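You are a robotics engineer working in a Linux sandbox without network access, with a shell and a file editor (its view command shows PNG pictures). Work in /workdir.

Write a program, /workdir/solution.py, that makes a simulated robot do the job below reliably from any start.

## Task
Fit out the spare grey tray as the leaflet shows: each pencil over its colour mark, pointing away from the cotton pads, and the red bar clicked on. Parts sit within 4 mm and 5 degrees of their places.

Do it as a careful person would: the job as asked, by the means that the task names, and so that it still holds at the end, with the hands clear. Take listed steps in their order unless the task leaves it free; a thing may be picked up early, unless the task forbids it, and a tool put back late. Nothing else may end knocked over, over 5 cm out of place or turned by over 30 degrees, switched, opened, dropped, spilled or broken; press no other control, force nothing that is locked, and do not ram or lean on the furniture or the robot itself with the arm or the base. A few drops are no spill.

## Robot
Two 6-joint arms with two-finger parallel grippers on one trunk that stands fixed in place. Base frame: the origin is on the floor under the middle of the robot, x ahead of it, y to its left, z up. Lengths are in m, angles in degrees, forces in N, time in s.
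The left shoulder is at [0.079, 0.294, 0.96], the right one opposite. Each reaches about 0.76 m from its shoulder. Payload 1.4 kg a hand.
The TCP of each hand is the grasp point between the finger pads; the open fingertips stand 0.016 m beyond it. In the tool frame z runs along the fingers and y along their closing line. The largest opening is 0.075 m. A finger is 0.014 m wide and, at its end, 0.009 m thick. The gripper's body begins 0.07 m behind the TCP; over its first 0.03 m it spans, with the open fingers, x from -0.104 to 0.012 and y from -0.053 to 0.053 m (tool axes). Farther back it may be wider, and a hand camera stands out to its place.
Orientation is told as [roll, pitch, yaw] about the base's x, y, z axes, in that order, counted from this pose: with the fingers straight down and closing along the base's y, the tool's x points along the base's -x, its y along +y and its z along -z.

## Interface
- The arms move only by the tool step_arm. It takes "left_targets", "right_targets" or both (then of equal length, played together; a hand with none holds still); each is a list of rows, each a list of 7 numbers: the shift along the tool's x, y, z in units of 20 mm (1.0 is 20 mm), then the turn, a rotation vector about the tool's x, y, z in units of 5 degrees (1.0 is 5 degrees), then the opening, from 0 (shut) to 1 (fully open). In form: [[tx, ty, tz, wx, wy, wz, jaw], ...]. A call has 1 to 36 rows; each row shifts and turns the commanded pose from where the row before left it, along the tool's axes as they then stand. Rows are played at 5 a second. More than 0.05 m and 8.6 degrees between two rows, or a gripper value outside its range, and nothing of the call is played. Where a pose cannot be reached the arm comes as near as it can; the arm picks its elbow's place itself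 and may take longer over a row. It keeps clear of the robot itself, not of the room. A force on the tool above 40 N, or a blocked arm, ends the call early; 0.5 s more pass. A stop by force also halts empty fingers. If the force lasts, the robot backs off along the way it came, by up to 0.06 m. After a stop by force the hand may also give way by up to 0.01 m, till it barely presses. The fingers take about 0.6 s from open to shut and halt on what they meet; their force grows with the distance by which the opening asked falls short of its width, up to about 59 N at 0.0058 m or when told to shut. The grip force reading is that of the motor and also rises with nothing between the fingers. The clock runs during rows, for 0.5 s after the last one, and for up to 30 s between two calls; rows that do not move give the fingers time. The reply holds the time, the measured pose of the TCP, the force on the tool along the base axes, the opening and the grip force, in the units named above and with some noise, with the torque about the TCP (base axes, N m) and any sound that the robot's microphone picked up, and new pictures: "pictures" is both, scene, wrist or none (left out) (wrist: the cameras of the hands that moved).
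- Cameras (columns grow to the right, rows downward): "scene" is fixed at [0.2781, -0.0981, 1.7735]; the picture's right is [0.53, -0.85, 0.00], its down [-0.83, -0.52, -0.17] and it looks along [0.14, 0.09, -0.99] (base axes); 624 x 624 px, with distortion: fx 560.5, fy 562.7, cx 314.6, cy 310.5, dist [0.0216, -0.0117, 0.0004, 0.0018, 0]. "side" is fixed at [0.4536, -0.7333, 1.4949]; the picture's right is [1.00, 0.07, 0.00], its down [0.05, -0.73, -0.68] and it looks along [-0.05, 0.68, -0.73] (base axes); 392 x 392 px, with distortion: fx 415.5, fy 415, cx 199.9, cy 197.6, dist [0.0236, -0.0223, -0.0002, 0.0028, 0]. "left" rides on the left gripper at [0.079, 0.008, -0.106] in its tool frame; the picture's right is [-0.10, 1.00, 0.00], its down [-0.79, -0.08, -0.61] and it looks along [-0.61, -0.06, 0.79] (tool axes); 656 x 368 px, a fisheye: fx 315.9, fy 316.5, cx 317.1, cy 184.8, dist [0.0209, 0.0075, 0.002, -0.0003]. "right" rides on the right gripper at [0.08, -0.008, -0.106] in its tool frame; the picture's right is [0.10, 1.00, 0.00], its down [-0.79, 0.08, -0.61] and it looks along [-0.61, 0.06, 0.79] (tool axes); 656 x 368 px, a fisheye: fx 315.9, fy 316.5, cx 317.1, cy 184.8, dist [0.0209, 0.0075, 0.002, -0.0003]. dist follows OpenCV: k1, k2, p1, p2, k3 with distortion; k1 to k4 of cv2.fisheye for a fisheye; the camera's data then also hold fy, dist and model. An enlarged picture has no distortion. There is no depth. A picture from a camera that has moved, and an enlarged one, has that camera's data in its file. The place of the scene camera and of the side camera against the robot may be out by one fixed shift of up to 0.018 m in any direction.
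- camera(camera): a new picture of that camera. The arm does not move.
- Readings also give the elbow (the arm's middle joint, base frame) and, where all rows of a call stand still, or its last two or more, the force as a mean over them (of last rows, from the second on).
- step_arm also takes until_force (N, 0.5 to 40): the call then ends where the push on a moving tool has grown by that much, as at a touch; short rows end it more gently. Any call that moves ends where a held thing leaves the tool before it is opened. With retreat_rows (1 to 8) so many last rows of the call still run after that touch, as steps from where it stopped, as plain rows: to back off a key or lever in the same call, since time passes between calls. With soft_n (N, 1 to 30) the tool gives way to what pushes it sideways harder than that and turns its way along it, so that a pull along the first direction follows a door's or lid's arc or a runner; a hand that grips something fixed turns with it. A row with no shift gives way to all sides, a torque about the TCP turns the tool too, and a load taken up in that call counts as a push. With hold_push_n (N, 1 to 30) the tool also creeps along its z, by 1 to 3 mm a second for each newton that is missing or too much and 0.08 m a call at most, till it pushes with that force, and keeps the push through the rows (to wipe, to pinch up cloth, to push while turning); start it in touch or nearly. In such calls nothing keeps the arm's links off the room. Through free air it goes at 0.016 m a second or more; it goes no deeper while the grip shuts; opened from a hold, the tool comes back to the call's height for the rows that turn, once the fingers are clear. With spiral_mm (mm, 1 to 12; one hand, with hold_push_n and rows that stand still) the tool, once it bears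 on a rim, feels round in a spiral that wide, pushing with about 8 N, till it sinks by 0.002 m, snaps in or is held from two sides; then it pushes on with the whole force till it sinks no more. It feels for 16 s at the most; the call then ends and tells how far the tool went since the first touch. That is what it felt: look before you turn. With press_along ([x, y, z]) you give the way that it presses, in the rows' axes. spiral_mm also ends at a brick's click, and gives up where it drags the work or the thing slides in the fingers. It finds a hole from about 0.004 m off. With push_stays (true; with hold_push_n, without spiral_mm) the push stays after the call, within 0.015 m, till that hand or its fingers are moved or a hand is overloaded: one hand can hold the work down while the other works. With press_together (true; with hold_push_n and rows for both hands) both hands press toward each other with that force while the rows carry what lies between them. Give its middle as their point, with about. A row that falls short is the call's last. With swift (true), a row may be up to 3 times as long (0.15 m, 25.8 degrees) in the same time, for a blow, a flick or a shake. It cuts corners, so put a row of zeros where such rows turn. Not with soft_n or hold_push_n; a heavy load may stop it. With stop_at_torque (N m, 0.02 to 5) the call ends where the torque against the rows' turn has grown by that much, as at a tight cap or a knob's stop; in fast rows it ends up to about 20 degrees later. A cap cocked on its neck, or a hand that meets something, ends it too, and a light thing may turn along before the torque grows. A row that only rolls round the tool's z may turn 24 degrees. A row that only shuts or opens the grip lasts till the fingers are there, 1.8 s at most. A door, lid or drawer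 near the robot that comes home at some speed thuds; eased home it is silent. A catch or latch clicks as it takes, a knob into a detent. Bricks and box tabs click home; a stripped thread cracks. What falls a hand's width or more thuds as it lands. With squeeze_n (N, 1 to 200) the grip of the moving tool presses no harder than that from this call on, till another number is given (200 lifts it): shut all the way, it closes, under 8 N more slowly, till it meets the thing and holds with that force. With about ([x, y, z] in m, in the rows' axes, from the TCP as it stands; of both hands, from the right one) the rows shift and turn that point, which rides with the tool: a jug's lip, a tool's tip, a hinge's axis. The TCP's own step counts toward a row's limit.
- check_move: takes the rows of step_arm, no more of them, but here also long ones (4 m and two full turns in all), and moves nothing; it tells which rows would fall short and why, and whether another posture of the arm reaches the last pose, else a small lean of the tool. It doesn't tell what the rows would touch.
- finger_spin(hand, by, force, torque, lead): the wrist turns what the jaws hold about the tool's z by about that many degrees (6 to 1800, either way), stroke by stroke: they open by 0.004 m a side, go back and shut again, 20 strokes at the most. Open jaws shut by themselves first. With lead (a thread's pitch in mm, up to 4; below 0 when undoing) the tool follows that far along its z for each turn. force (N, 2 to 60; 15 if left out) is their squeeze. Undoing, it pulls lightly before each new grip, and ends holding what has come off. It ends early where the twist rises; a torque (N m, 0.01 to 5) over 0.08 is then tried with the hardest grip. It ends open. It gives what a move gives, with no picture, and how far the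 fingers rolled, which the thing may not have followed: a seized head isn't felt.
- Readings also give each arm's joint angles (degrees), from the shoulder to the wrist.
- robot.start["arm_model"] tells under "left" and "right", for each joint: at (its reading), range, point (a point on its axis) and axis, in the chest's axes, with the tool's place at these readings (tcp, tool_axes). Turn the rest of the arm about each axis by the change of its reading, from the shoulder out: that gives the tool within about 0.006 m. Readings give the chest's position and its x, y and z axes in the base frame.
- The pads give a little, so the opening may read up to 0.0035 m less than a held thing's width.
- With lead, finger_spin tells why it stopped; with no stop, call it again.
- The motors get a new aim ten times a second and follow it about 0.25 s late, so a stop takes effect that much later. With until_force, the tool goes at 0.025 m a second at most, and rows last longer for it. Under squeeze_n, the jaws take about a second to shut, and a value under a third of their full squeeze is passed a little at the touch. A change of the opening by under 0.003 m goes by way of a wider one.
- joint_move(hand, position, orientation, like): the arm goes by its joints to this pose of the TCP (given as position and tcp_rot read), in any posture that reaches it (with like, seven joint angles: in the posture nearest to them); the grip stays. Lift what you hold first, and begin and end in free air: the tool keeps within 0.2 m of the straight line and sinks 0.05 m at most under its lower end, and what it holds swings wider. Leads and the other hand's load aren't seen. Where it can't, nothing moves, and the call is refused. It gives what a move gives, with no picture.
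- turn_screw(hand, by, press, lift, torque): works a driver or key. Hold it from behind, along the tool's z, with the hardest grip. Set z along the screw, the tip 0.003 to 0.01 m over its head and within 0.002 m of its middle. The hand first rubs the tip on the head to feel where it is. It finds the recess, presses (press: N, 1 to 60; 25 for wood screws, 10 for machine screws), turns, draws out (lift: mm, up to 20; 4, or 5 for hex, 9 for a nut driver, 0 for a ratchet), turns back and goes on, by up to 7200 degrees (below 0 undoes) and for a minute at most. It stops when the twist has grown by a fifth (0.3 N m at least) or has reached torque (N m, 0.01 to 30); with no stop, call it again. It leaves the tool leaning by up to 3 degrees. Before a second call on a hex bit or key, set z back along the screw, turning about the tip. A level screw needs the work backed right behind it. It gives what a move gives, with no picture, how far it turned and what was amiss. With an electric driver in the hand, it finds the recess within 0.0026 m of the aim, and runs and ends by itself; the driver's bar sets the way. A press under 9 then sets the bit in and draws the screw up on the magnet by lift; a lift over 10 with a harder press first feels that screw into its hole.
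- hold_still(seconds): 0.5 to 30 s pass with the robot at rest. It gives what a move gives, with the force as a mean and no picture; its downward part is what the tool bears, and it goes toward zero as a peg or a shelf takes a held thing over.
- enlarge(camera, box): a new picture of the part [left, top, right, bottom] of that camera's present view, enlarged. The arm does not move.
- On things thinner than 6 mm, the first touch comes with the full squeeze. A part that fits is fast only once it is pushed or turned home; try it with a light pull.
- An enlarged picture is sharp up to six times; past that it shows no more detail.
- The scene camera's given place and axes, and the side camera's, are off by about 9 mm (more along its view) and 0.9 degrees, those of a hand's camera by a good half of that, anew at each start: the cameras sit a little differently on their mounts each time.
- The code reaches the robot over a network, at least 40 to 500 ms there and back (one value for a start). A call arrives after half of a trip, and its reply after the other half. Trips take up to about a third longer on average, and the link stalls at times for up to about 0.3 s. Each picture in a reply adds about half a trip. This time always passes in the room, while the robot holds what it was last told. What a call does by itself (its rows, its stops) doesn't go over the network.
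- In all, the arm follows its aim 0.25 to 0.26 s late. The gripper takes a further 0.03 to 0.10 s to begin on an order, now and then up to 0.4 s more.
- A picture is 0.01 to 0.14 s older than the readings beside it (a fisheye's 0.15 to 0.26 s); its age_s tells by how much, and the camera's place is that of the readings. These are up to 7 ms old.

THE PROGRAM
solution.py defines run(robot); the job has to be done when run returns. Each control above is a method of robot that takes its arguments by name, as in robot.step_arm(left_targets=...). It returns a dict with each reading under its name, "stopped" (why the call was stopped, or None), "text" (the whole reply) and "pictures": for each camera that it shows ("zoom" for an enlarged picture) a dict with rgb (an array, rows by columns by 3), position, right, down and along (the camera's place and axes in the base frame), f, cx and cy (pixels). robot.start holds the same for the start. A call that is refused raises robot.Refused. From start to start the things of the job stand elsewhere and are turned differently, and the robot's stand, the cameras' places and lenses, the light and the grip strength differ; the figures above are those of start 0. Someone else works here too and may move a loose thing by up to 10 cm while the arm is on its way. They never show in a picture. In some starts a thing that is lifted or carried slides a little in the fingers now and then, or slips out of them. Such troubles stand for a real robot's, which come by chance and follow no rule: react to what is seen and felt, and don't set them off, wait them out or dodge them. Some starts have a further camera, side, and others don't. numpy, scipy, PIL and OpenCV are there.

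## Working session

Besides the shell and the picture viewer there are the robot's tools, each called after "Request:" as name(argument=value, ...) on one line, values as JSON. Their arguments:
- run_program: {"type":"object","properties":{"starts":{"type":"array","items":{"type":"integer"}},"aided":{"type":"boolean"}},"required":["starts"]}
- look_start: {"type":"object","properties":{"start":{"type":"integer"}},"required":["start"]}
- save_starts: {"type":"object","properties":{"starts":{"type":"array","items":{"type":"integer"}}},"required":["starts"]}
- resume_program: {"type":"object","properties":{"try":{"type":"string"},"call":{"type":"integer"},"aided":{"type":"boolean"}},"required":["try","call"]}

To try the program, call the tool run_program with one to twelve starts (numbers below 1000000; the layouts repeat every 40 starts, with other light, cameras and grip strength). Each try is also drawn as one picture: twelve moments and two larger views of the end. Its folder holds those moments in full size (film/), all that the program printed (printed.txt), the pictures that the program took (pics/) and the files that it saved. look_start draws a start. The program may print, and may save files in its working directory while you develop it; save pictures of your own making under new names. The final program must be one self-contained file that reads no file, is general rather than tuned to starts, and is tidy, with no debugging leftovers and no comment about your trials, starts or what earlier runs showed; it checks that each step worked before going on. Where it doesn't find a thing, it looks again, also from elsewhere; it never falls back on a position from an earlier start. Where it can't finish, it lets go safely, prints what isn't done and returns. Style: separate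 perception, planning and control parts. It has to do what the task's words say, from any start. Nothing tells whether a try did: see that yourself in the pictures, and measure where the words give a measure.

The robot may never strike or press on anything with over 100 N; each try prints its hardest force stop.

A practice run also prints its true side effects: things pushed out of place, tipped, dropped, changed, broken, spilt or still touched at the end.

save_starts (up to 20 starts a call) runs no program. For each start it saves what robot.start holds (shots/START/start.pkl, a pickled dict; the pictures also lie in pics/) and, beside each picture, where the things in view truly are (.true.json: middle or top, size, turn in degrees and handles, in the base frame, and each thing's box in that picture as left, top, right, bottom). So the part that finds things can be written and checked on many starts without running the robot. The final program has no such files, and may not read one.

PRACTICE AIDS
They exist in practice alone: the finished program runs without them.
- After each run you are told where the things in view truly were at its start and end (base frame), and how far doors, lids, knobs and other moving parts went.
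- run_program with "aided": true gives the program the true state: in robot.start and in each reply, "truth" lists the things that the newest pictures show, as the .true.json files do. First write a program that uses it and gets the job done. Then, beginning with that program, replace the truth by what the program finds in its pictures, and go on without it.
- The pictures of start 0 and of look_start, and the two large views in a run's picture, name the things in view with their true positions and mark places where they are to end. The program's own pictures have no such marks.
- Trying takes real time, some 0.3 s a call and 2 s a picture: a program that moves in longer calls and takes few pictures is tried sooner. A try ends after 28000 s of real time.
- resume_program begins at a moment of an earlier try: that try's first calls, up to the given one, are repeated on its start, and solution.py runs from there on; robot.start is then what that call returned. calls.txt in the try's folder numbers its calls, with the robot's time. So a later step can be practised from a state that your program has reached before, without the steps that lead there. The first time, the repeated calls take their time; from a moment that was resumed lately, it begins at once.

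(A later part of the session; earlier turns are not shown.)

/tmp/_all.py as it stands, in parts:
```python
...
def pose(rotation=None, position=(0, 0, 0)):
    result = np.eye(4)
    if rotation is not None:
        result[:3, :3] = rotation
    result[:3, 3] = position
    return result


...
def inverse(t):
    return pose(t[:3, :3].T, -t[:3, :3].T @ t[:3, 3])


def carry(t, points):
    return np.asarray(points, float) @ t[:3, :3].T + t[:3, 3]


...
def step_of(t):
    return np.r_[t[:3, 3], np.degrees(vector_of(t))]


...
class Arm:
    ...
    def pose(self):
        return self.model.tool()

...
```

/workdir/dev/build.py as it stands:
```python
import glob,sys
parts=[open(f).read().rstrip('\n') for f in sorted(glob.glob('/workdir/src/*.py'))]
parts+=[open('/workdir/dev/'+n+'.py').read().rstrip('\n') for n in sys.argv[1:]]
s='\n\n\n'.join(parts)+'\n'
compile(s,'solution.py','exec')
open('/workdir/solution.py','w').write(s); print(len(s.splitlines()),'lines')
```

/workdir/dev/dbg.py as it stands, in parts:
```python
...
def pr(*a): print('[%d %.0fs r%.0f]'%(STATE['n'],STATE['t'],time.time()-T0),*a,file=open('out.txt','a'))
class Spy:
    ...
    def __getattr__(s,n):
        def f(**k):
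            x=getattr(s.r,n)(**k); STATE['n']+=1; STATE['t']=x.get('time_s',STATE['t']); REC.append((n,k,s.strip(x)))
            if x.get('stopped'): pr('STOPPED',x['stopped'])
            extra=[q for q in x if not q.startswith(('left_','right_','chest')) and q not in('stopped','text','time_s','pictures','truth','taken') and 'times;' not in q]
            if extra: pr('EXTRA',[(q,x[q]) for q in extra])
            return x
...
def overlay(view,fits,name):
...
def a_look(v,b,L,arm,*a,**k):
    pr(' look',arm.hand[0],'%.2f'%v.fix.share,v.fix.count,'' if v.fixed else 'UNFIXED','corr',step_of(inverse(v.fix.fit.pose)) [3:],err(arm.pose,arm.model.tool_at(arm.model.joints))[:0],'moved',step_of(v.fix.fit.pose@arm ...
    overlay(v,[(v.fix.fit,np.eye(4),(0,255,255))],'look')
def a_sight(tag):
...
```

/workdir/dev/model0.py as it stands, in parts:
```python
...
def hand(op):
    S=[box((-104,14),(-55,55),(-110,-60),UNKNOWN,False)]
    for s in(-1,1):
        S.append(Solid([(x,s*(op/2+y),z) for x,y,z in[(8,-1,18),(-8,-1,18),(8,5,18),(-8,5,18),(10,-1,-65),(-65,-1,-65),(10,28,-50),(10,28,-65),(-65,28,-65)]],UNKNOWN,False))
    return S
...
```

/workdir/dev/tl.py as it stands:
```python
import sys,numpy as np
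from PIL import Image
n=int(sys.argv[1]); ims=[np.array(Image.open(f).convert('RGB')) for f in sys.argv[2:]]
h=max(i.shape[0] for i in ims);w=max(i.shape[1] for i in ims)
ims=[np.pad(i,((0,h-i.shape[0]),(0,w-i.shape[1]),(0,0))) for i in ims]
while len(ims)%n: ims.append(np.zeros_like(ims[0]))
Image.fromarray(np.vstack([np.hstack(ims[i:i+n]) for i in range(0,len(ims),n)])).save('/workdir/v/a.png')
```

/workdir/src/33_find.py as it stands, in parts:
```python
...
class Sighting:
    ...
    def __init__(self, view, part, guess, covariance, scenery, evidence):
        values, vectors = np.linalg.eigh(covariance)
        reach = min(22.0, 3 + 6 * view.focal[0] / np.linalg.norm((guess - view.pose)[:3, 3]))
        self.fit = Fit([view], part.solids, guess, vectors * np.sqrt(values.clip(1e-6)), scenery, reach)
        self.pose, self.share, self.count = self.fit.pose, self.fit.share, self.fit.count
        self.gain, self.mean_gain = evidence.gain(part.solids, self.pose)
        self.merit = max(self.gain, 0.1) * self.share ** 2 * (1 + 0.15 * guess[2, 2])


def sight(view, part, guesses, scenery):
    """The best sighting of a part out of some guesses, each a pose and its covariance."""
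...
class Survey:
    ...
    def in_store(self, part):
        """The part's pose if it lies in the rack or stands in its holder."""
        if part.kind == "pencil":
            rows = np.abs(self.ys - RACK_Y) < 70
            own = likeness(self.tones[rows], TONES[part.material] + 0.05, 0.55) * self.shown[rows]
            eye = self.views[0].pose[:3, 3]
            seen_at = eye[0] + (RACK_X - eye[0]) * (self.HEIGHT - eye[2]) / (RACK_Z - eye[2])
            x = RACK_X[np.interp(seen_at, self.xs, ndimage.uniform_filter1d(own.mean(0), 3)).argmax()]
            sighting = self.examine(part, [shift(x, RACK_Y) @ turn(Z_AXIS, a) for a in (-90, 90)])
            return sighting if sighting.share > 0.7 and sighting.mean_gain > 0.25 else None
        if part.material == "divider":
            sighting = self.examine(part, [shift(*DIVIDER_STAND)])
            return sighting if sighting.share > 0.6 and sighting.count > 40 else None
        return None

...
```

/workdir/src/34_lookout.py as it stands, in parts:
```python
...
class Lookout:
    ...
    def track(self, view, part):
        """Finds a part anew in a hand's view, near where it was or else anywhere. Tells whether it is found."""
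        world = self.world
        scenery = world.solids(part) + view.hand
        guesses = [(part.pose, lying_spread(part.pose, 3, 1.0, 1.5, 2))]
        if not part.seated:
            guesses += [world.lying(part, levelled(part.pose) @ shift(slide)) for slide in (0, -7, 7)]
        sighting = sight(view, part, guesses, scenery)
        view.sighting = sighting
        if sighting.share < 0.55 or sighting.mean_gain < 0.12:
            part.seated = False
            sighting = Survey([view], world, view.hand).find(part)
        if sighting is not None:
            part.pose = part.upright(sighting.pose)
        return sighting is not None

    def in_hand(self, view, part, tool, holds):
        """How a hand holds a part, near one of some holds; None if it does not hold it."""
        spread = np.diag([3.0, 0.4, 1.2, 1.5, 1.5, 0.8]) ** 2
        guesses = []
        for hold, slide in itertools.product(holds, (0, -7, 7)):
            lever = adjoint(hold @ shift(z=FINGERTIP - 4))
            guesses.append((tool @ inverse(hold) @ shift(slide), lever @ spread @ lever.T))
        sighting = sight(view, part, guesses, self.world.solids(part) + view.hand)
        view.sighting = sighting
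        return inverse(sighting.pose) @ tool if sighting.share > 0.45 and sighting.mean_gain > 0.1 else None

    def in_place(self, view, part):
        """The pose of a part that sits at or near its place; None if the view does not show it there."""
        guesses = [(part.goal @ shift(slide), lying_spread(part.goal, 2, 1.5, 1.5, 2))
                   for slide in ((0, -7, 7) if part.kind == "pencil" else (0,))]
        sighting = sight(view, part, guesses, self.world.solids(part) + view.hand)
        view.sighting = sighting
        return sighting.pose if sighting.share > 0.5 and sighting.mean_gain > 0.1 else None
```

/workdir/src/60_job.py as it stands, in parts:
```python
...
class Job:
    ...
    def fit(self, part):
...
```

Request:
run_program(starts=[0], aided=true)

```text
start 0: the program ran to its end; ended at 135 s after 54 calls; force stops 0; side effects: none; picture: runs/013_start0/film.png
truly, at the start (base frame, m): tray divider middle [0.531, 0.025, 0.761], turned -90.0 degrees; pencil rest middle [0.559, -0.342, 0.757], turned -174.0 degrees; pencil rest middle [0.585, -0.123, 0.757], turned -85.0 degrees; carmine studio pencil middle [0.422, 0.18, 0.767], turned -90.0 degrees; tangerine studio pencil middle [0.536, 0.18, 0.767], turned 90.0 degrees; lemon studio pencil middle [0.308, 0.18, 0.767], turned -90.0 degrees; leaf studio pencil middle [0.498, 0.18, 0.767], turned -90.0 degrees; turquoise studio pencil middle [0.384, 0.18, 0.767], turned 90.0 degrees; cobalt studio pencil middle [0.574, 0.18, 0.767], turned -90.0 degrees; plum studio pencil middle [0.346, 0.18, 0.767], turned -90.0 degrees; blush studio pencil middle [0.46, 0.18, 0.767], turned -90.0 degrees; banded cotton pad bundle middle [0.299, -0.408, 0.76], turned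 48.0 degrees; pink block eraser middle [0.576, -0.173, 0.755], turned -52.0 degrees; green block eraser middle [0.452, -0.388, 0.755], turned -61.0 degrees; clip bar middle [0.603, -0.073, 0.757], turned 96.0 degrees; pencil project board middle [0.441, -0.06, 0.754], turned -90.0 degrees
truly, at the end (base frame, m): tray divider middle [0.531, 0.025, 0.761], turned -90.0 degrees; pencil rest middle [0.559, -0.342, 0.757], turned -174.0 degrees; pencil rest middle [0.585, -0.123, 0.757], turned -85.0 degrees; carmine studio pencil middle [0.422, 0.18, 0.767], turned -90.0 degrees; tangerine studio pencil middle [0.536, 0.18, 0.767], turned 90.0 degrees; lemon studio pencil middle [0.308, 0.18, 0.767], turned -90.0 degrees; leaf studio pencil middle [0.498, 0.18, 0.767], turned -90.0 degrees; turquoise studio pencil middle [0.384, 0.18, 0.767], turned 90.0 degrees; cobalt studio pencil middle [0.574, 0.18, 0.767], turned -90.0 degrees; plum studio pencil middle [0.346, 0.18, 0.767], turned -90.0 degrees; blush studio pencil middle [0.46, 0.18, 0.767], turned -90.0 degrees; banded cotton pad bundle middle [0.299, -0.408, 0.76], turned 48.0 degrees; pink block eraser middle [0.576, -0.173, 0.755], turned -52.0 degrees; green block eraser middle [0.452, -0.388, 0.755], turned -61.0 degrees; clip bar middle [0.603, -0.073, 0.757], turned 96.0 degrees; pencil project board middle [0.441, -0.06, 0.754], turned -90.0 degrees
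```

```bash
cd /workdir; cat runs/013_start0/out.txt; ls runs/013_start0 runs/013_start0/pics
```

```text
[2 6s r4] EXTRA [("left joints allow a turn about the tool's z of", [120.0, -120.0])]
[4 10s r8] EXTRA [("right joints allow a turn about the tool's z of", [120.0, -120.0])]
[10 10s r22] survey scene [ 343.63 -106.09  737.21   -0.45    0.72   -0.05]
[10 10s r38]   located first pencil rest [228.5 -28.1   8.7  -0.7   0.1   5.5] False
[10 10s r38]   located second pencil rest [ 202.6 -246.4    8.6    0.8    0.2   96.1] False
[10 10s r38]   located cotton pads [ -57.  -312.2   10.     7.5   -4.9   48.8] False
[10 10s r38]   located green eraser [  95.9 -292.6    7.2   -1.4   -0.4   29.2] False
[10 10s r38]   located pink eraser [219.4 -77.7   7.2  -0.6  -0.5  38.1] False
[10 10s r38]   located red bar [246.4  22.    9.4  -0.3   2.4   6.4] False
[11 36s r48] EXTRA [("left joints allow a turn about the tool's z of", [130.0, -120.0])]
[12 39s r52] EXTRA [("left joints allow a turn about the tool's z of", [120.0, -120.0])]
[13 40s r55] EXTRA [("left joints allow a turn about the tool's z of", [120.0, -120.0])]
[14 41s r57] EXTRA [("left joints allow a turn about the tool's z of", [120.0, -120.0])]
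[14 41s r57]  look l 0.84 433  corr [ 0.86 -1.73 -1.11] [] moved [] [12.28  4.47 17.25] open 74.9
[15 44s r60] EXTRA [("left joints allow a turn about the tool's z of", [60.0, -180.0])]
[16 45s r62] EXTRA [("left joints allow a turn about the tool's z of", [60.0, -180.0])]
[16 45s r62]  look l 0.89 269  corr [ 0.63 -0.51 -0.07] [] moved [] [-7.25  1.86  1.56] open 74.9
[17 49s r65] EXTRA [("left joints allow a turn about the tool's z of", [170.0, -70.0])]
[18 50s r68] EXTRA [("left joints allow a turn about the tool's z of", [170.0, -70.0])]
[18 50s r69]  look l 0.86 930  corr [-0.05  0.36 -0.07] [] moved [] [ 3.19 -0.13 -0.05] open 74.9
[19 53s r71] EXTRA [("left joints allow a turn about the tool's z of", [120.0, -120.0])]
[20 54s r73] EXTRA [("left joints allow a turn about the tool's z of", [120.0, -120.0])]
[20 54s r74]  look l 0.85 445  corr [-0.03 -0.14  0.21] [] moved [] [-1.17 -0.32 -0.58] open 74.9
[20 54s r74] mount [ 2.98 -9.88 -3.52 -0.1  -0.29  0.02] off [ 0.44  0.19  0.14 -1.25  0.96 -0.38]
[21 59s r77] EXTRA [("left joints allow a turn about the tool's z of", [130.0, -120.0])]
[22 63s r80] EXTRA [("left joints allow a turn about the tool's z of", [120.0, -120.0])]
[23 68s r83] EXTRA [("right joints allow a turn about the tool's z of", [120.0, -130.0])]
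[24 70s r85] EXTRA [("right joints allow a turn about the tool's z of", [120.0, -120.0])]
[25 71s r87] EXTRA [("right joints allow a turn about the tool's z of", [120.0, -120.0])]
[26 72s r90] EXTRA [("right joints allow a turn about the tool's z of", [120.0, -120.0])]
[26 72s r90]  look r 0.83 532  corr [ 0.48 -4.63  2.72] [] moved [] [18.8   1.31  6.99] open 75.3
[27 75s r92] EXTRA [("right joints allow a turn about the tool's z of", [70.0, -170.0])]
[28 76s r95] EXTRA [("right joints allow a turn about the tool's z of", [70.0, -170.0])]
[28 76s r95]  look r 0.86 692  corr [-0.33  0.22  0.19] [] moved [] [ 1.72 -5.39  0.13] open 75.3
[29 80s r99] EXTRA [("right joints allow a turn about the tool's z of", [170.0, -70.0])]
[30 81s r102] EXTRA [("right joints allow a turn about the tool's z of", [170.0, -70.0])]
[30 81s r102]  look r 0.85 397  corr [-0.39 -0.05 -0.07] [] moved [] [-0.98  4.34  4.88] open 75.3
[31 84s r104] EXTRA [("right joints allow a turn about the tool's z of", [120.0, -120.0])]
[32 85s r106] EXTRA [("right joints allow a turn about the tool's z of", [120.0, -120.0])]
[32 85s r106]  look r 0.88 551  corr [ 0.15 -0.07 -0.02] [] moved [] [ 0.58  0.34 -1.26] open 75.3
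[32 85s r107] mount [ 3.5  -7.69 -5.82 -0.84 -0.04 -0.1 ] off [ 0.64 -0.13 -0.31 -2.99  0.75 -1.18]
[32 85s r107] ===== divider
[32 85s r108]   plan ('1.1', 'l tip[-15.5   0.    1.7] z[ 0.17  0.   -0.98] w3.0', 'open 21', 'roll -12')
[33 90s r110] EXTRA [("right joints allow a turn about the tool's z of", [120.0, -130.0])]
[34 94s r113] EXTRA [("right joints allow a turn about the tool's z of", [120.0, -120.0])]
[35 98s r116] EXTRA [("left joints allow a turn about the tool's z of", [130.0, -120.0])]
[36 102s r118] EXTRA [("left joints allow a turn about the tool's z of", [150.0, -90.0])]
[37 103s r120] EXTRA [("left joints allow a turn about the tool's z of", [150.0, -90.0])]
[37 103s r121]  look l 0.80 555  corr [0.12 0.4  0.  ] [] moved [] [2.63 0.01 3.96] open 74.9
[37 103s r124]   track divider share 0.76 n 61 gain -0.02 d [ 0.02  0.5  -0.11  0.12 -0.12 -0.06] FAILED
[37 103s r124] PRINT divider: it is not where it was
[38 107s r126] EXTRA [("left joints allow a turn about the tool's z of", [150.0, -90.0])]
[38 107s r126]    jaw 80.9 -> 74.9 0.0
[39 108s r127] EXTRA [("left joints allow a turn about the tool's z of", [150.0, -90.0])]
[39 108s r127]    move [ 0.42 -0.26 -0.59  0.    0.   -0.02] F [0.6, -1.4, -0.3]
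[40 108s r128] EXTRA [("left joints allow a turn about the tool's z of", [150.0, -90.0])]
[40 108s r128]    jaw 75.0 -> 74.9 0.1
[41 112s r130] EXTRA [("left joints allow a turn about the tool's z of", [120.0, -120.0])]
[42 116s r132] EXTRA [("left joints allow a turn about the tool's z of", [120.0, -120.0])]
[48 116s r143] survey scene [ 343.63 -106.09  737.21   -0.45    0.72   -0.05]
[48 116s r143]   located divider [174.6 119.8  12.9   0.2   0.2   0.1] True
[48 116s r144]   plan ('1.1', 'l tip[-15.5   0.    1.7] z[ 0.17  0.   -0.98] w3.0', 'open 21', 'roll -12')
[49 124s r147] EXTRA [("left joints allow a turn about the tool's z of", [130.0, -120.0])]
[50 128s r150] EXTRA [("left joints allow a turn about the tool's z of", [150.0, -90.0])]
[51 129s r152] EXTRA [("left joints allow a turn about the tool's z of", [150.0, -90.0])]
[51 129s r152]  look l 0.76 510  corr [ 0.06 -0.01  0.16] [] moved [] [-0.24 -0.17  0.31] open 74.9
[51 129s r155]   track divider share 0.82 n 68 gain 0.02 d [ 0.08  0.41 -0.18 -0.25 -0.01 -0.08] FAILED
[51 129s r155] PRINT divider: it is not where it was
[52 133s r157] EXTRA [("left joints allow a turn about the tool's z of", [150.0, -90.0])]
[52 133s r157]    jaw 80.9 -> 74.9 0.1
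[53 134s r158] EXTRA [("left joints allow a turn about the tool's z of", [150.0, -90.0])]
[53 134s r158]    move [-0.47  0.24  0.97  0.11  0.16  0.  ] F [-3.0, 1.5, -0.9]
[54 134s r159] EXTRA [("left joints allow a turn about the tool's z of", [150.0, -90.0])]
[54 134s r159]    jaw 75.0 -> 74.9 0.0
[54 134s r159] PRINT Not done: the divider would not go in
[54 134s r159] END
runs/013_start0:
calls.txt
film
film.png
o014.jpg
o016.jpg
o018.jpg
o020.jpg
o026.jpg
o028.jpg
o030.jpg
o032.jpg
o037.jpg
o051.jpg
out.txt
pics
printed.txt
rec.pkl
solution.py

runs/013_start0/pics:
000_left.json
000_left.png
000_right.json
000_right.png
000_scene.json
000_scene.png
000_side.json
000_side.png
006_scene.json
006_scene.png
007_zoom.json
007_zoom.png
008_zoom.json
008_zoom.png
009_zoom.json
009_zoom.png
010_zoom.json
010_zoom.png
011_zoom.json
011_zoom.png
015_left.json
015_left.png
016_left.json
016_left.png
019_left.json
019_left.png
022_left.json
022_left.png
024_left.json
024_left.png
031_right.json
031_right.png
032_right.json
032_right.png
035_right.json
035_right.png
038_right.json
038_right.png
040_right.json
040_right.png
047_left.json
047_left.png
055_scene.json
055_scene.png
056_zoom.json
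056_zoom.png
057_zoom.json
057_zoom.png
058_zoom.json
058_zoom.png
059_zoom.json
059_zoom.png
060_zoom.json
060_zoom.png
064_left.json
064_left.png
```

```bash
cd /workdir; cd runs/013_start0; python ../../dev/tl.py 2 o018.jpg o030.jpg o037.jpg o051.jpg
```

```text
(no output)
```

View /workdir/v/a.png

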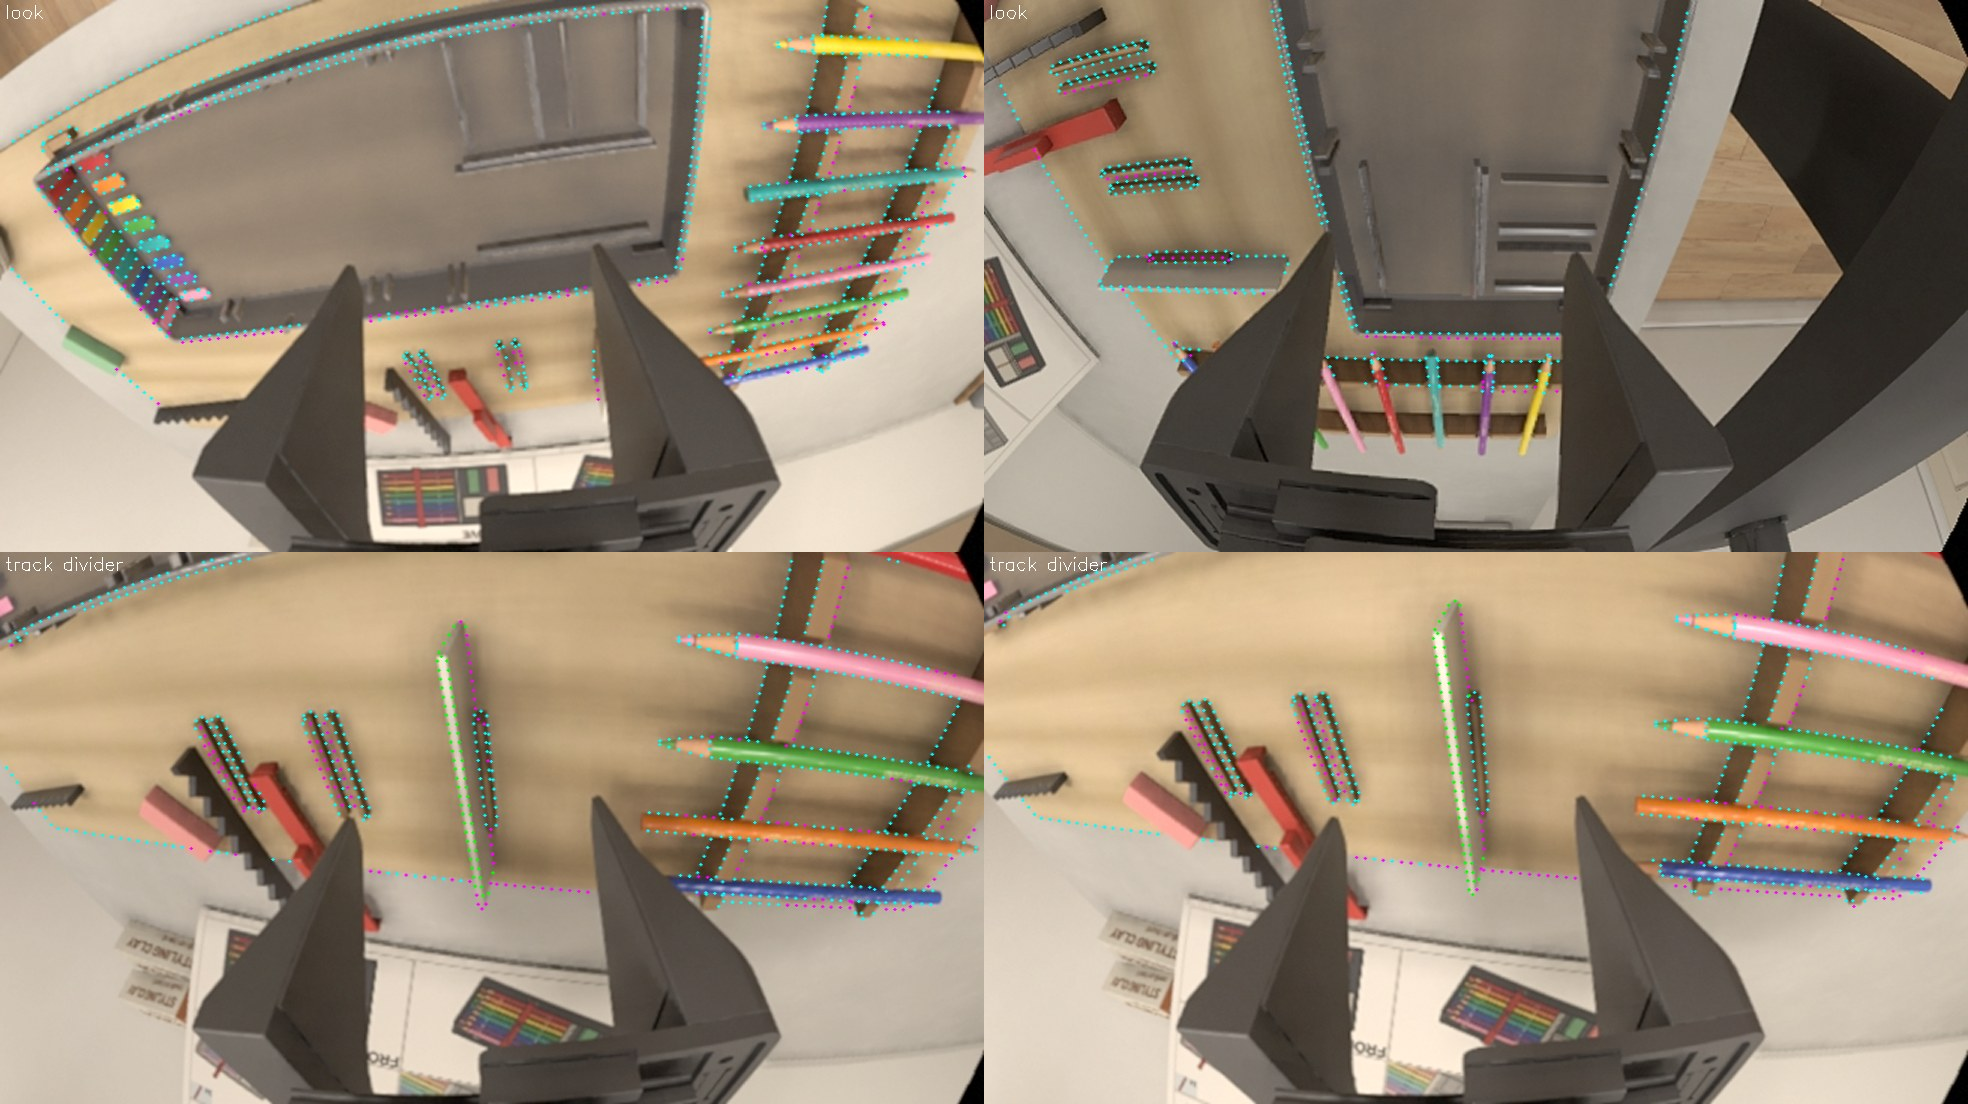

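```bash
cd /workdir; python - <<'E'
p='src/33_find.py'; s=open(p).read()
s=s.replace('''        self.merit = max(self.gain, 0.1) * self.share ** 2 * (1 + 0.15 * guess[2, 2])
''','''        self.merit = max(self.gain, 0.1) * self.share ** 2 * (1 + 0.15 * guess[2, 2])
        self.likely = self.count > 12 and (self.share > 0.45 and self.mean_gain > 0.12
                                           or self.share > 0.62 and part.material == "divider")
''')
s=s.replace("return sighting if sighting.share > 0.6 and sighting.count > 40 else None","return sighting if sighting.likely else None")
open(p,'w').write(s)
p='src/34_lookout.py'; s=open(p).read()
s=s.replace("if sighting.share < 0.55 or sighting.mean_gain < 0.12:","if not sighting.likely:")
s=s.replace("if sighting.share > 0.45 and sighting.mean_gain > 0.1 else None","if sighting.likely else None")
s=s.replace("if sighting.share > 0.5 and sighting.mean_gain > 0.1 else None","if sighting.likely else None")
open(p,'w').write(s)
p='dev/dbg.py'; s=open(p).read()
s=s.replace("and 'times;' not in q]","and 'times;' not in q and 'joints allow' not in q]")
old=s[s.index("    pr(' look'"):s.index("    overlay(v,[(v.fix.fit,np.eye(4),(0,255,255))],'look')")]
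s=s.replace(old,"""    pr(' look',arm.hand[0],'%.2f'%v.fix.share,v.fix.count,'' if v.fixed else 'UNFIXED',np.r_[carry(inverse(v.fix.fit.pose),arm.pose[:3,3])-arm.pose[:3,3],step_of(inverse(v.fix.fit.pose))[3:]],'open %.1f'%arm.opening)
""")
open(p,'w').write(s)
E
python dev/build.py dbg
```

```text
2016 lines
```

Request:
run_program(starts=[0], aided=true)

```text
start 0: the program ran to its end; ended at 202 s after 79 calls; force stops 0; side effects: none; picture: runs/014_start0/film.png
truly, at the start (base frame, m): tray divider middle [0.531, 0.025, 0.761], turned -90.0 degrees; pencil rest middle [0.559, -0.342, 0.757], turned -174.0 degrees; pencil rest middle [0.585, -0.123, 0.757], turned -85.0 degrees; carmine studio pencil middle [0.422, 0.18, 0.767], turned -90.0 degrees; tangerine studio pencil middle [0.536, 0.18, 0.767], turned 90.0 degrees; lemon studio pencil middle [0.308, 0.18, 0.767], turned -90.0 degrees; leaf studio pencil middle [0.498, 0.18, 0.767], turned -90.0 degrees; turquoise studio pencil middle [0.384, 0.18, 0.767], turned 90.0 degrees; cobalt studio pencil middle [0.574, 0.18, 0.767], turned -90.0 degrees; plum studio pencil middle [0.346, 0.18, 0.767], turned -90.0 degrees; blush studio pencil middle [0.46, 0.18, 0.767], turned -90.0 degrees; banded cotton pad bundle middle [0.299, -0.408, 0.76], turned 48.0 degrees; pink block eraser middle [0.576, -0.173, 0.755], turned -52.0 degrees; green block eraser middle [0.452, -0.388, 0.755], turned -61.0 degrees; clip bar middle [0.603, -0.073, 0.757], turned 96.0 degrees; pencil project board middle [0.441, -0.06, 0.754], turned -90.0 degrees
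truly, at the end (base frame, m): tray divider middle [0.357, -0.057, 0.765], turned -90.0 degrees; pencil rest middle [0.559, -0.342, 0.757], turned -174.0 degrees; pencil rest middle [0.585, -0.123, 0.757], turned -85.0 degrees; carmine studio pencil middle [0.422, 0.18, 0.767], turned -90.0 degrees; tangerine studio pencil middle [0.536, 0.18, 0.767], turned 90.0 degrees; lemon studio pencil middle [0.308, 0.18, 0.767], turned -90.0 degrees; leaf studio pencil middle [0.498, 0.18, 0.767], turned -90.0 degrees; turquoise studio pencil middle [0.384, 0.18, 0.767], turned 90.0 degrees; cobalt studio pencil middle [0.574, 0.18, 0.767], turned -90.0 degrees; plum studio pencil middle [0.346, 0.18, 0.767], turned -90.0 degrees; blush studio pencil middle [0.46, 0.18, 0.767], turned -90.0 degrees; banded cotton pad bundle middle [0.299, -0.408, 0.759], turned 48.0 degrees; pink block eraser middle [0.576, -0.173, 0.755], turned -52.0 degrees; green block eraser middle [0.452, -0.388, 0.755], turned -61.0 degrees; clip bar middle [0.603, -0.073, 0.757], turned 96.0 degrees; pencil project board middle [0.441, -0.06, 0.754], turned -90.0 degrees
```

```bash
cd /workdir; sed -n '/=====/,$p' runs/014_start0/out.txt
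```

```text
[32 88s r100] ===== divider
[32 88s r101]   plan ('1.1', 'l tip[-15.5   0.    1.7] z[ 0.17  0.   -0.98] w3.0', 'open 21', 'roll -12')
[37 106s r111]  look l 0.78 539  [-3.3   0.85 -4.04  0.12  0.49  0.04] open 74.9
[37 106s r111]   track divider share 0.78 n 62 gain -0.02 d [ 0.13  0.52 -0.12  0.04 -0.07 -0.08] 
[37 106s r113]   plan ('1.1', 'l tip[-15.5   0.    1.7] z[ 0.17  0.   -0.98] w3.0', 'open 21', 'roll -12')
[38 109s r114]    jaw 20.7 -> 20.9 0.0
[39 110s r115]    move [-0.52  1.97  0.15  0.27  0.2   0.13] F [-4.8, 3.5, -0.3]
[40 112s r116]    settle True 1 [ 0.84 -0.5   1.54 -0.48 -0.04  0.  ]
[41 114s r117]    move [ 0.55 -0.03  1.29 -0.25 -0.03 -0.01] F [0.5, 0.0, 1.0]
[42 117s r120]    jaw 0.0 -> 4.8 23.6
[43 118s r121]    jaw 0.0 -> 2.1 21.8
[44 119s r122]    move [ 0.25 -0.12 -2.44  0.06  0.09 -0.06] F [-0.7, 0.4, -0.3]
[45 120s r123]    move [ 0.61 -0.75 -1.64 -0.    0.08 -0.03] F [-1.7, 0.1, -0.6]
[46 121s r126]  look l 0.73 526  [-0.48  0.08 -2.26  0.01  0.25  0.09] open 1.7
[46 121s r126]   in_hand divider share 0.89 n 33 gain 0.10 d [ 2.01 -0.03 -0.97  0.28 -0.15  0.46] 
[48 125s r132]  look l 0.82 907  [-1.09 -0.45  0.39 -0.02 -0.04 -0.2 ] open 1.7
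[48 125s r132]   in_hand divider share 0.98 n 40 gain 0.60 d [-0.33 -0.18  0.1   0.07 -0.43 -0.17] 
[49 127s r134]    move [-0.77  1.23 -2.77  0.25  0.38  0.3 ] F [1.9, -2.9, -0.6]
[51 130s r136]    settle True 2 [-0.14  0.42 -1.11  0.18  0.41  0.08]
[52 134s r139]    move [ 0.88 -0.3  -0.05 -0.06 -0.08 -0.13] F [-0.2, -0.6, 0.9]
[53 136s r141]    jaw 10.0 -> 9.9 0.1
[54 137s r141]    move [ 0.01 -0.32 -1.58  0.    0.    0.  ] F [0.6, 0.4, -1.4]
[55 138s r142]    move [ 1.36 -1.52 -1.03 -0.05 -0.05 -0.01] F [1.5, -1.6, -1.1]
[56 139s r143]    jaw 75.0 -> 74.8 0.2
[57 140s r145]  look l 0.83 876  [ 0.92  0.91  0.12  0.11 -0.12  0.04] open 74.8
[57 140s r146]   in_place divider share 0.96 n 44 gain 0.58 d [ 0.    0.5  -0.04 -0.06 -0.04 -0.12] 
[57 140s r146] ===== first pencil rest
[57 140s r147]   plan ('1.9', 'r tip[-15.5   0.   -0. ] z[ 0.34  0.   -0.94] w6.0', 'open 22', 'roll 0')
[62 159s r160]  look r 0.74 323  [-2.04 -2.31 -2.6  -0.19  0.03  0.01] open 75.3
[62 159s r168]   track first pencil rest share 0.96 n 81 gain 0.09 d [ 0.51  0.18  0.28  0.28 -0.18 -0.01] FAILED
[62 159s r168] PRINT first pencil rest: it is not where it was
[63 167s r172]    jaw 81.3 -> 75.3 0.1
[64 168s r173]    move [-1.96 -0.48 -4.7  -0.18  0.52  0.01] F [-2.3, -0.9, -1.6]
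[65 169s r173]    jaw 75.0 -> 75.3 0.0
[73 176s r188] survey scene [ 343.63 -106.09  737.15   -0.45    0.69   -0.05]
[73 176s r192]   located first pencil rest [228.5 -27.9   8.7  -0.7   0.1   5.5] False
[73 176s r193]   plan ('2.0', 'r tip[ 0.   0.  -1.8] z[ 0.47  0.   -0.88] w6.0', 'open 22', 'roll 0')
[76 193s r203]  look r 0.70 287  [-0.78 -0.56  0.14 -0.13  0.06  0.  ] open 75.3
[76 193s r210]   track first pencil rest share 0.96 n 66 gain 0.01 d [ 0.17  0.24  0.27  0.73 -0.22  0.1 ] FAILED
[76 193s r210] PRINT first pencil rest: it is not where it was
[77 200s r213]    jaw 81.3 -> 75.3 0.0
[78 201s r215]    move [-2.43 -0.75 -5.18 -0.3   0.89 -0.03] F [0.8, 0.5, -0.3]
[79 202s r215]    jaw 75.0 -> 75.3 0.1
[79 202s r215] PRINT Not done: the first pencil rest would not go in
[79 202s r215] END
```

```bash
cd /workdir; python - <<'E'
p='src/33_find.py'; s=open(p).read()
s=s.replace('''        self.likely = self.count > 12 and (self.share > 0.45 and self.mean_gain > 0.12
                                           or self.share > 0.62 and part.material == "divider")
''','''        self.likely = self.count > 12 and self.share > (0.45 if self.mean_gain > 0.12 else 0.62)
''')
open(p,'w').write(s)
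E
python dev/build.py dbg
```

```text
2015 lines
```

Request:
run_program(starts=[0], aided=true)

```text
start 0: the program ran to its end; ended at 181 s after 82 calls; force stops 0; side effects: none; picture: runs/015_start0/film.png
truly, at the start (base frame, m): tray divider middle [0.531, 0.025, 0.761], turned -90.0 degrees; pencil rest middle [0.559, -0.342, 0.757], turned -174.0 degrees; pencil rest middle [0.585, -0.123, 0.757], turned -85.0 degrees; carmine studio pencil middle [0.422, 0.18, 0.767], turned -90.0 degrees; tangerine studio pencil middle [0.536, 0.18, 0.767], turned 90.0 degrees; lemon studio pencil middle [0.308, 0.18, 0.767], turned -90.0 degrees; leaf studio pencil middle [0.498, 0.18, 0.767], turned -90.0 degrees; turquoise studio pencil middle [0.384, 0.18, 0.767], turned 90.0 degrees; cobalt studio pencil middle [0.574, 0.18, 0.767], turned -90.0 degrees; plum studio pencil middle [0.346, 0.18, 0.767], turned -90.0 degrees; blush studio pencil middle [0.46, 0.18, 0.767], turned -90.0 degrees; banded cotton pad bundle middle [0.299, -0.408, 0.76], turned 48.0 degrees; pink block eraser middle [0.576, -0.173, 0.755], turned -52.0 degrees; green block eraser middle [0.452, -0.388, 0.755], turned -61.0 degrees; clip bar middle [0.603, -0.073, 0.757], turned 96.0 degrees; pencil project board middle [0.441, -0.06, 0.754], turned -90.0 degrees
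truly, at the end (base frame, m): tray divider middle [0.362, -0.057, 0.778], turned -92.0 degrees; pencil rest middle [0.559, -0.343, 0.757], turned -174.0 degrees; pencil rest middle [0.585, -0.124, 0.757], turned -85.0 degrees; carmine studio pencil middle [0.422, 0.18, 0.767], turned -90.0 degrees; tangerine studio pencil middle [0.536, 0.179, 0.767], turned 90.0 degrees; lemon studio pencil middle [0.308, 0.18, 0.767], turned -90.0 degrees; leaf studio pencil middle [0.498, 0.179, 0.767], turned -90.0 degrees; turquoise studio pencil middle [0.384, 0.18, 0.767], turned 90.0 degrees; cobalt studio pencil middle [0.574, 0.179, 0.767], turned -90.0 degrees; plum studio pencil middle [0.346, 0.18, 0.767], turned -90.0 degrees; blush studio pencil middle [0.46, 0.179, 0.767], turned -90.0 degrees; banded cotton pad bundle middle [0.299, -0.408, 0.759], turned 48.0 degrees; pink block eraser middle [0.576, -0.174, 0.755], turned -52.0 degrees; green block eraser middle [0.452, -0.388, 0.755], turned -61.0 degrees; clip bar middle [0.603, -0.074, 0.757], turned 96.0 degrees; spare grey tray middle [0.357, -0.096, 0.763], turned -90.0 degrees
```

```bash
cd /workdir; sed -n '/===== first/,$p' runs/015_start0/out.txt | grep -v "   move\|   jaw" | cut -c1-170
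```

```text
(no output)
```

```bash
cd /workdir; sed -n '/===== div/,$p' runs/015_start0/out.txt | cut -c1-170; ls runs/015_start0
```

```text
[32 88s r101] ===== divider
[32 88s r102]   plan ('1.1', 'l tip[-15.5   0.    1.7] z[ 0.17  0.   -0.98] w3.0', 'open 21', 'roll -12')
[37 106s r115]  look l 0.78 532  [-2.55  0.61 -3.11  0.09  0.32  0.19] open 74.9
[37 106s r116]   track divider share 0.76 n 61 gain -0.00 d [ 0.    0.47 -0.09 -0.08 -0.06 -0.07] 
[37 106s r117]   plan ('1.1', 'l tip[-15.5   0.    1.7] z[ 0.17  0.   -0.98] w3.0', 'open 21', 'roll -12')
[38 109s r118]    jaw 20.7 -> 20.8 0.0
[39 110s r120]    move [ 0.53  0.78  0.69  0.08 -0.14 -0.08] F [3.1, -0.2, 0.2]
[39 110s r120]    settle True 0 [ 0.53  0.78  0.69  0.08 -0.14 -0.08]
[40 112s r121]    move [-0.42  1.21 -1.18  0.09  0.09 -0.02] F [0.1, -0.8, 0.7]
[41 113s r122]    jaw 0.0 -> 11.8 22.1
[42 114s r124]    jaw 0.0 -> 11.8 21.4
[43 115s r126]    move [ 0.32  0.01 -5.68  0.02 -0.08 -0.23] F [0.3, -0.9, -4.7]
[44 117s r128] STOPPED stopped in row 3 (left hand): the held thing left the tool; the commanded pose is now the measured one
[44 117s r128] EXTRA [('stopped in row 3 (left hand)', 'the held thing left the tool; the commanded pose is now the measured one')]
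[45 118s r129]    move [  1.3   -0.65 -13.77  -0.13  -0.36  -0.21] F [-0.2, 0.8, -0.5]
[46 118s r132]  look l 0.77 489  [-0.11  0.37 -0.06 -0.09  0.09  0.13] open 0.2
[46 118s r132]   in_hand divider share 0.27 n 13 gain -0.02 d [-6.55  0.11 -0.06 -0.54 -0.01 -0.23] FAILED
[46 118s r132] PRINT divider: it is not in the hand
[47 120s r134]    jaw 6.2 -> 6.0 0.0
[48 121s r135]    move [-0.86  0.17 -5.75  0.34  0.65 -0.02] F [-0.1, -0.6, -0.3]
[49 122s r136]    jaw 75.0 -> 74.9 0.0
[57 130s r153] survey scene [ 343.63 -106.09  737.2    -0.45    0.72   -0.05]
[57 130s r154]   located divider [175.7 119.5  13.   -0.1   0.2   0.1] True
[57 130s r154]   plan ('1.1', 'l tip[-15.5   0.    1.7] z[ 0.17  0.   -0.98] w3.0', 'open 21', 'roll -12')
[60 143s r163]  look l 0.75 510  [ 0.18  2.46 -2.09  0.2   0.26  0.32] open 74.9
[60 143s r163]   track divider share 0.77 n 64 gain -0.02 d [ 0.02  0.5  -0.12  0.18 -0.06 -0.08] 
[60 143s r164]   plan ('1.1', 'l tip[-15.5   0.    1.7] z[ 0.17  0.   -0.98] w3.0', 'open 21', 'roll -12')
[61 148s r166]    jaw 20.7 -> 22.8 0.1
[62 149s r167]    move [-1.94  2.55 -3.42  0.36  0.64  0.17] F [-2.2, 1.7, 1.5]
[63 150s r168]    settle True 1 [ 1.15  0.49 -1.35 -0.3   0.04  0.14]
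[64 152s r169]    move [ 0.9  -1.06 -0.65 -0.11 -0.17  0.27] F [-4.1, 2.2, 0.3]
[65 154s r171]    jaw 0.0 -> 1.9 26.3
[66 155s r173]    jaw 0.0 -> 1.9 25.6
[67 156s r174]    move [ 1.24 -0.24  0.34  0.2  -0.1  -0.23] F [-1.8, 1.7, -0.7]
[68 157s r176]    move [ 2.17 -1.44 -0.67 -0.16 -0.34 -0.07] F [3.2, -1.7, -1.2]
[69 158s r178]  look l 0.70 476  [-0.63 -0.64 -0.76 -0.    0.11 -0.11] open 1.8
[69 158s r179]   in_hand divider share 0.63 n 26 gain 0.15 d [ 3.44 -0.01 -0.75 -0.57 -0.28  0.49] 
[71 162s r184]  look l 0.81 897  [-0.1   0.22  0.29  0.05 -0.13 -0.11] open 1.8
[71 162s r184]   in_hand divider share 0.98 n 43 gain 0.59 d [-3.33  0.03  0.64  0.69 -0.23 -0.3 ] 
[72 164s r186]    move [ 0.23  0.69 -4.22  0.48  0.64  0.22] F [2.0, -1.2, -0.7]
[78 173s r193]    settle False 6 [ 0.43 -0.25 -2.26  0.23  0.66  0.23]
[79 177s r197]    move [ 3.7  -3.52 11.77 -0.97 -1.15  0.19] F [-2.0, -0.1, 5.5]
[79 177s r197] PRINT divider: it did not go down its slots
[80 178s r199]    jaw 7.8 -> 13.8 0.0
[81 180s r200]    move [ 0.62 -1.2   2.82 -0.33 -0.3  -0.02] F [-0.1, -0.5, -0.4]
[82 181s r201]    jaw 75.0 -> 74.8 0.0
[82 181s r201] PRINT Not done: the divider would not go in
[82 181s r201] END
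calls.txt
film
film.png
o014.jpg
o016.jpg
o018.jpg
o020.jpg
o026.jpg
o028.jpg
o030.jpg
o032.jpg
o037.jpg
o046.jpg
o060.jpg
o069.jpg
o071.jpg
out.txt
pics
printed.txt
rec.pkl
solution.py
```

```bash
cd /workdir/runs/015_start0; ls pics | grep png | tr '\n' ' '; python - <<'E'
import cv2,numpy as np
a=cv2.imread('pics/038_right.png')[130:230,50:230]; a=cv2.resize(a,None,fx=5,fy=5,interpolation=cv2.INTER_CUBIC)
b=cv2.imread('o046.jpg'); c=cv2.imread('o069.jpg'); d=cv2.imread('o071.jpg')
a=np.pad(a,((0,52),(0,84),(0,0)))
cv2.imwrite('/workdir/v/a.png',np.vstack([np.hstack([a,b]),np.hstack([c,d])]))
E
```

```text
000_left.png 000_right.png 000_scene.png 000_side.png 006_scene.png 007_zoom.png 008_zoom.png 009_zoom.png 010_zoom.png 011_zoom.png 015_left.png 016_left.png 019_left.png 022_left.png 024_left.png 031_right.png 032_right.png 035_right.png 038_right.png 040_right.png 047_left.png 058_left.png 066_scene.png 067_zoom.png 068_zoom.png 069_zoom.png 070_zoom.png 071_zoom.png 075_left.png 086_left.png 088_left.png 
```

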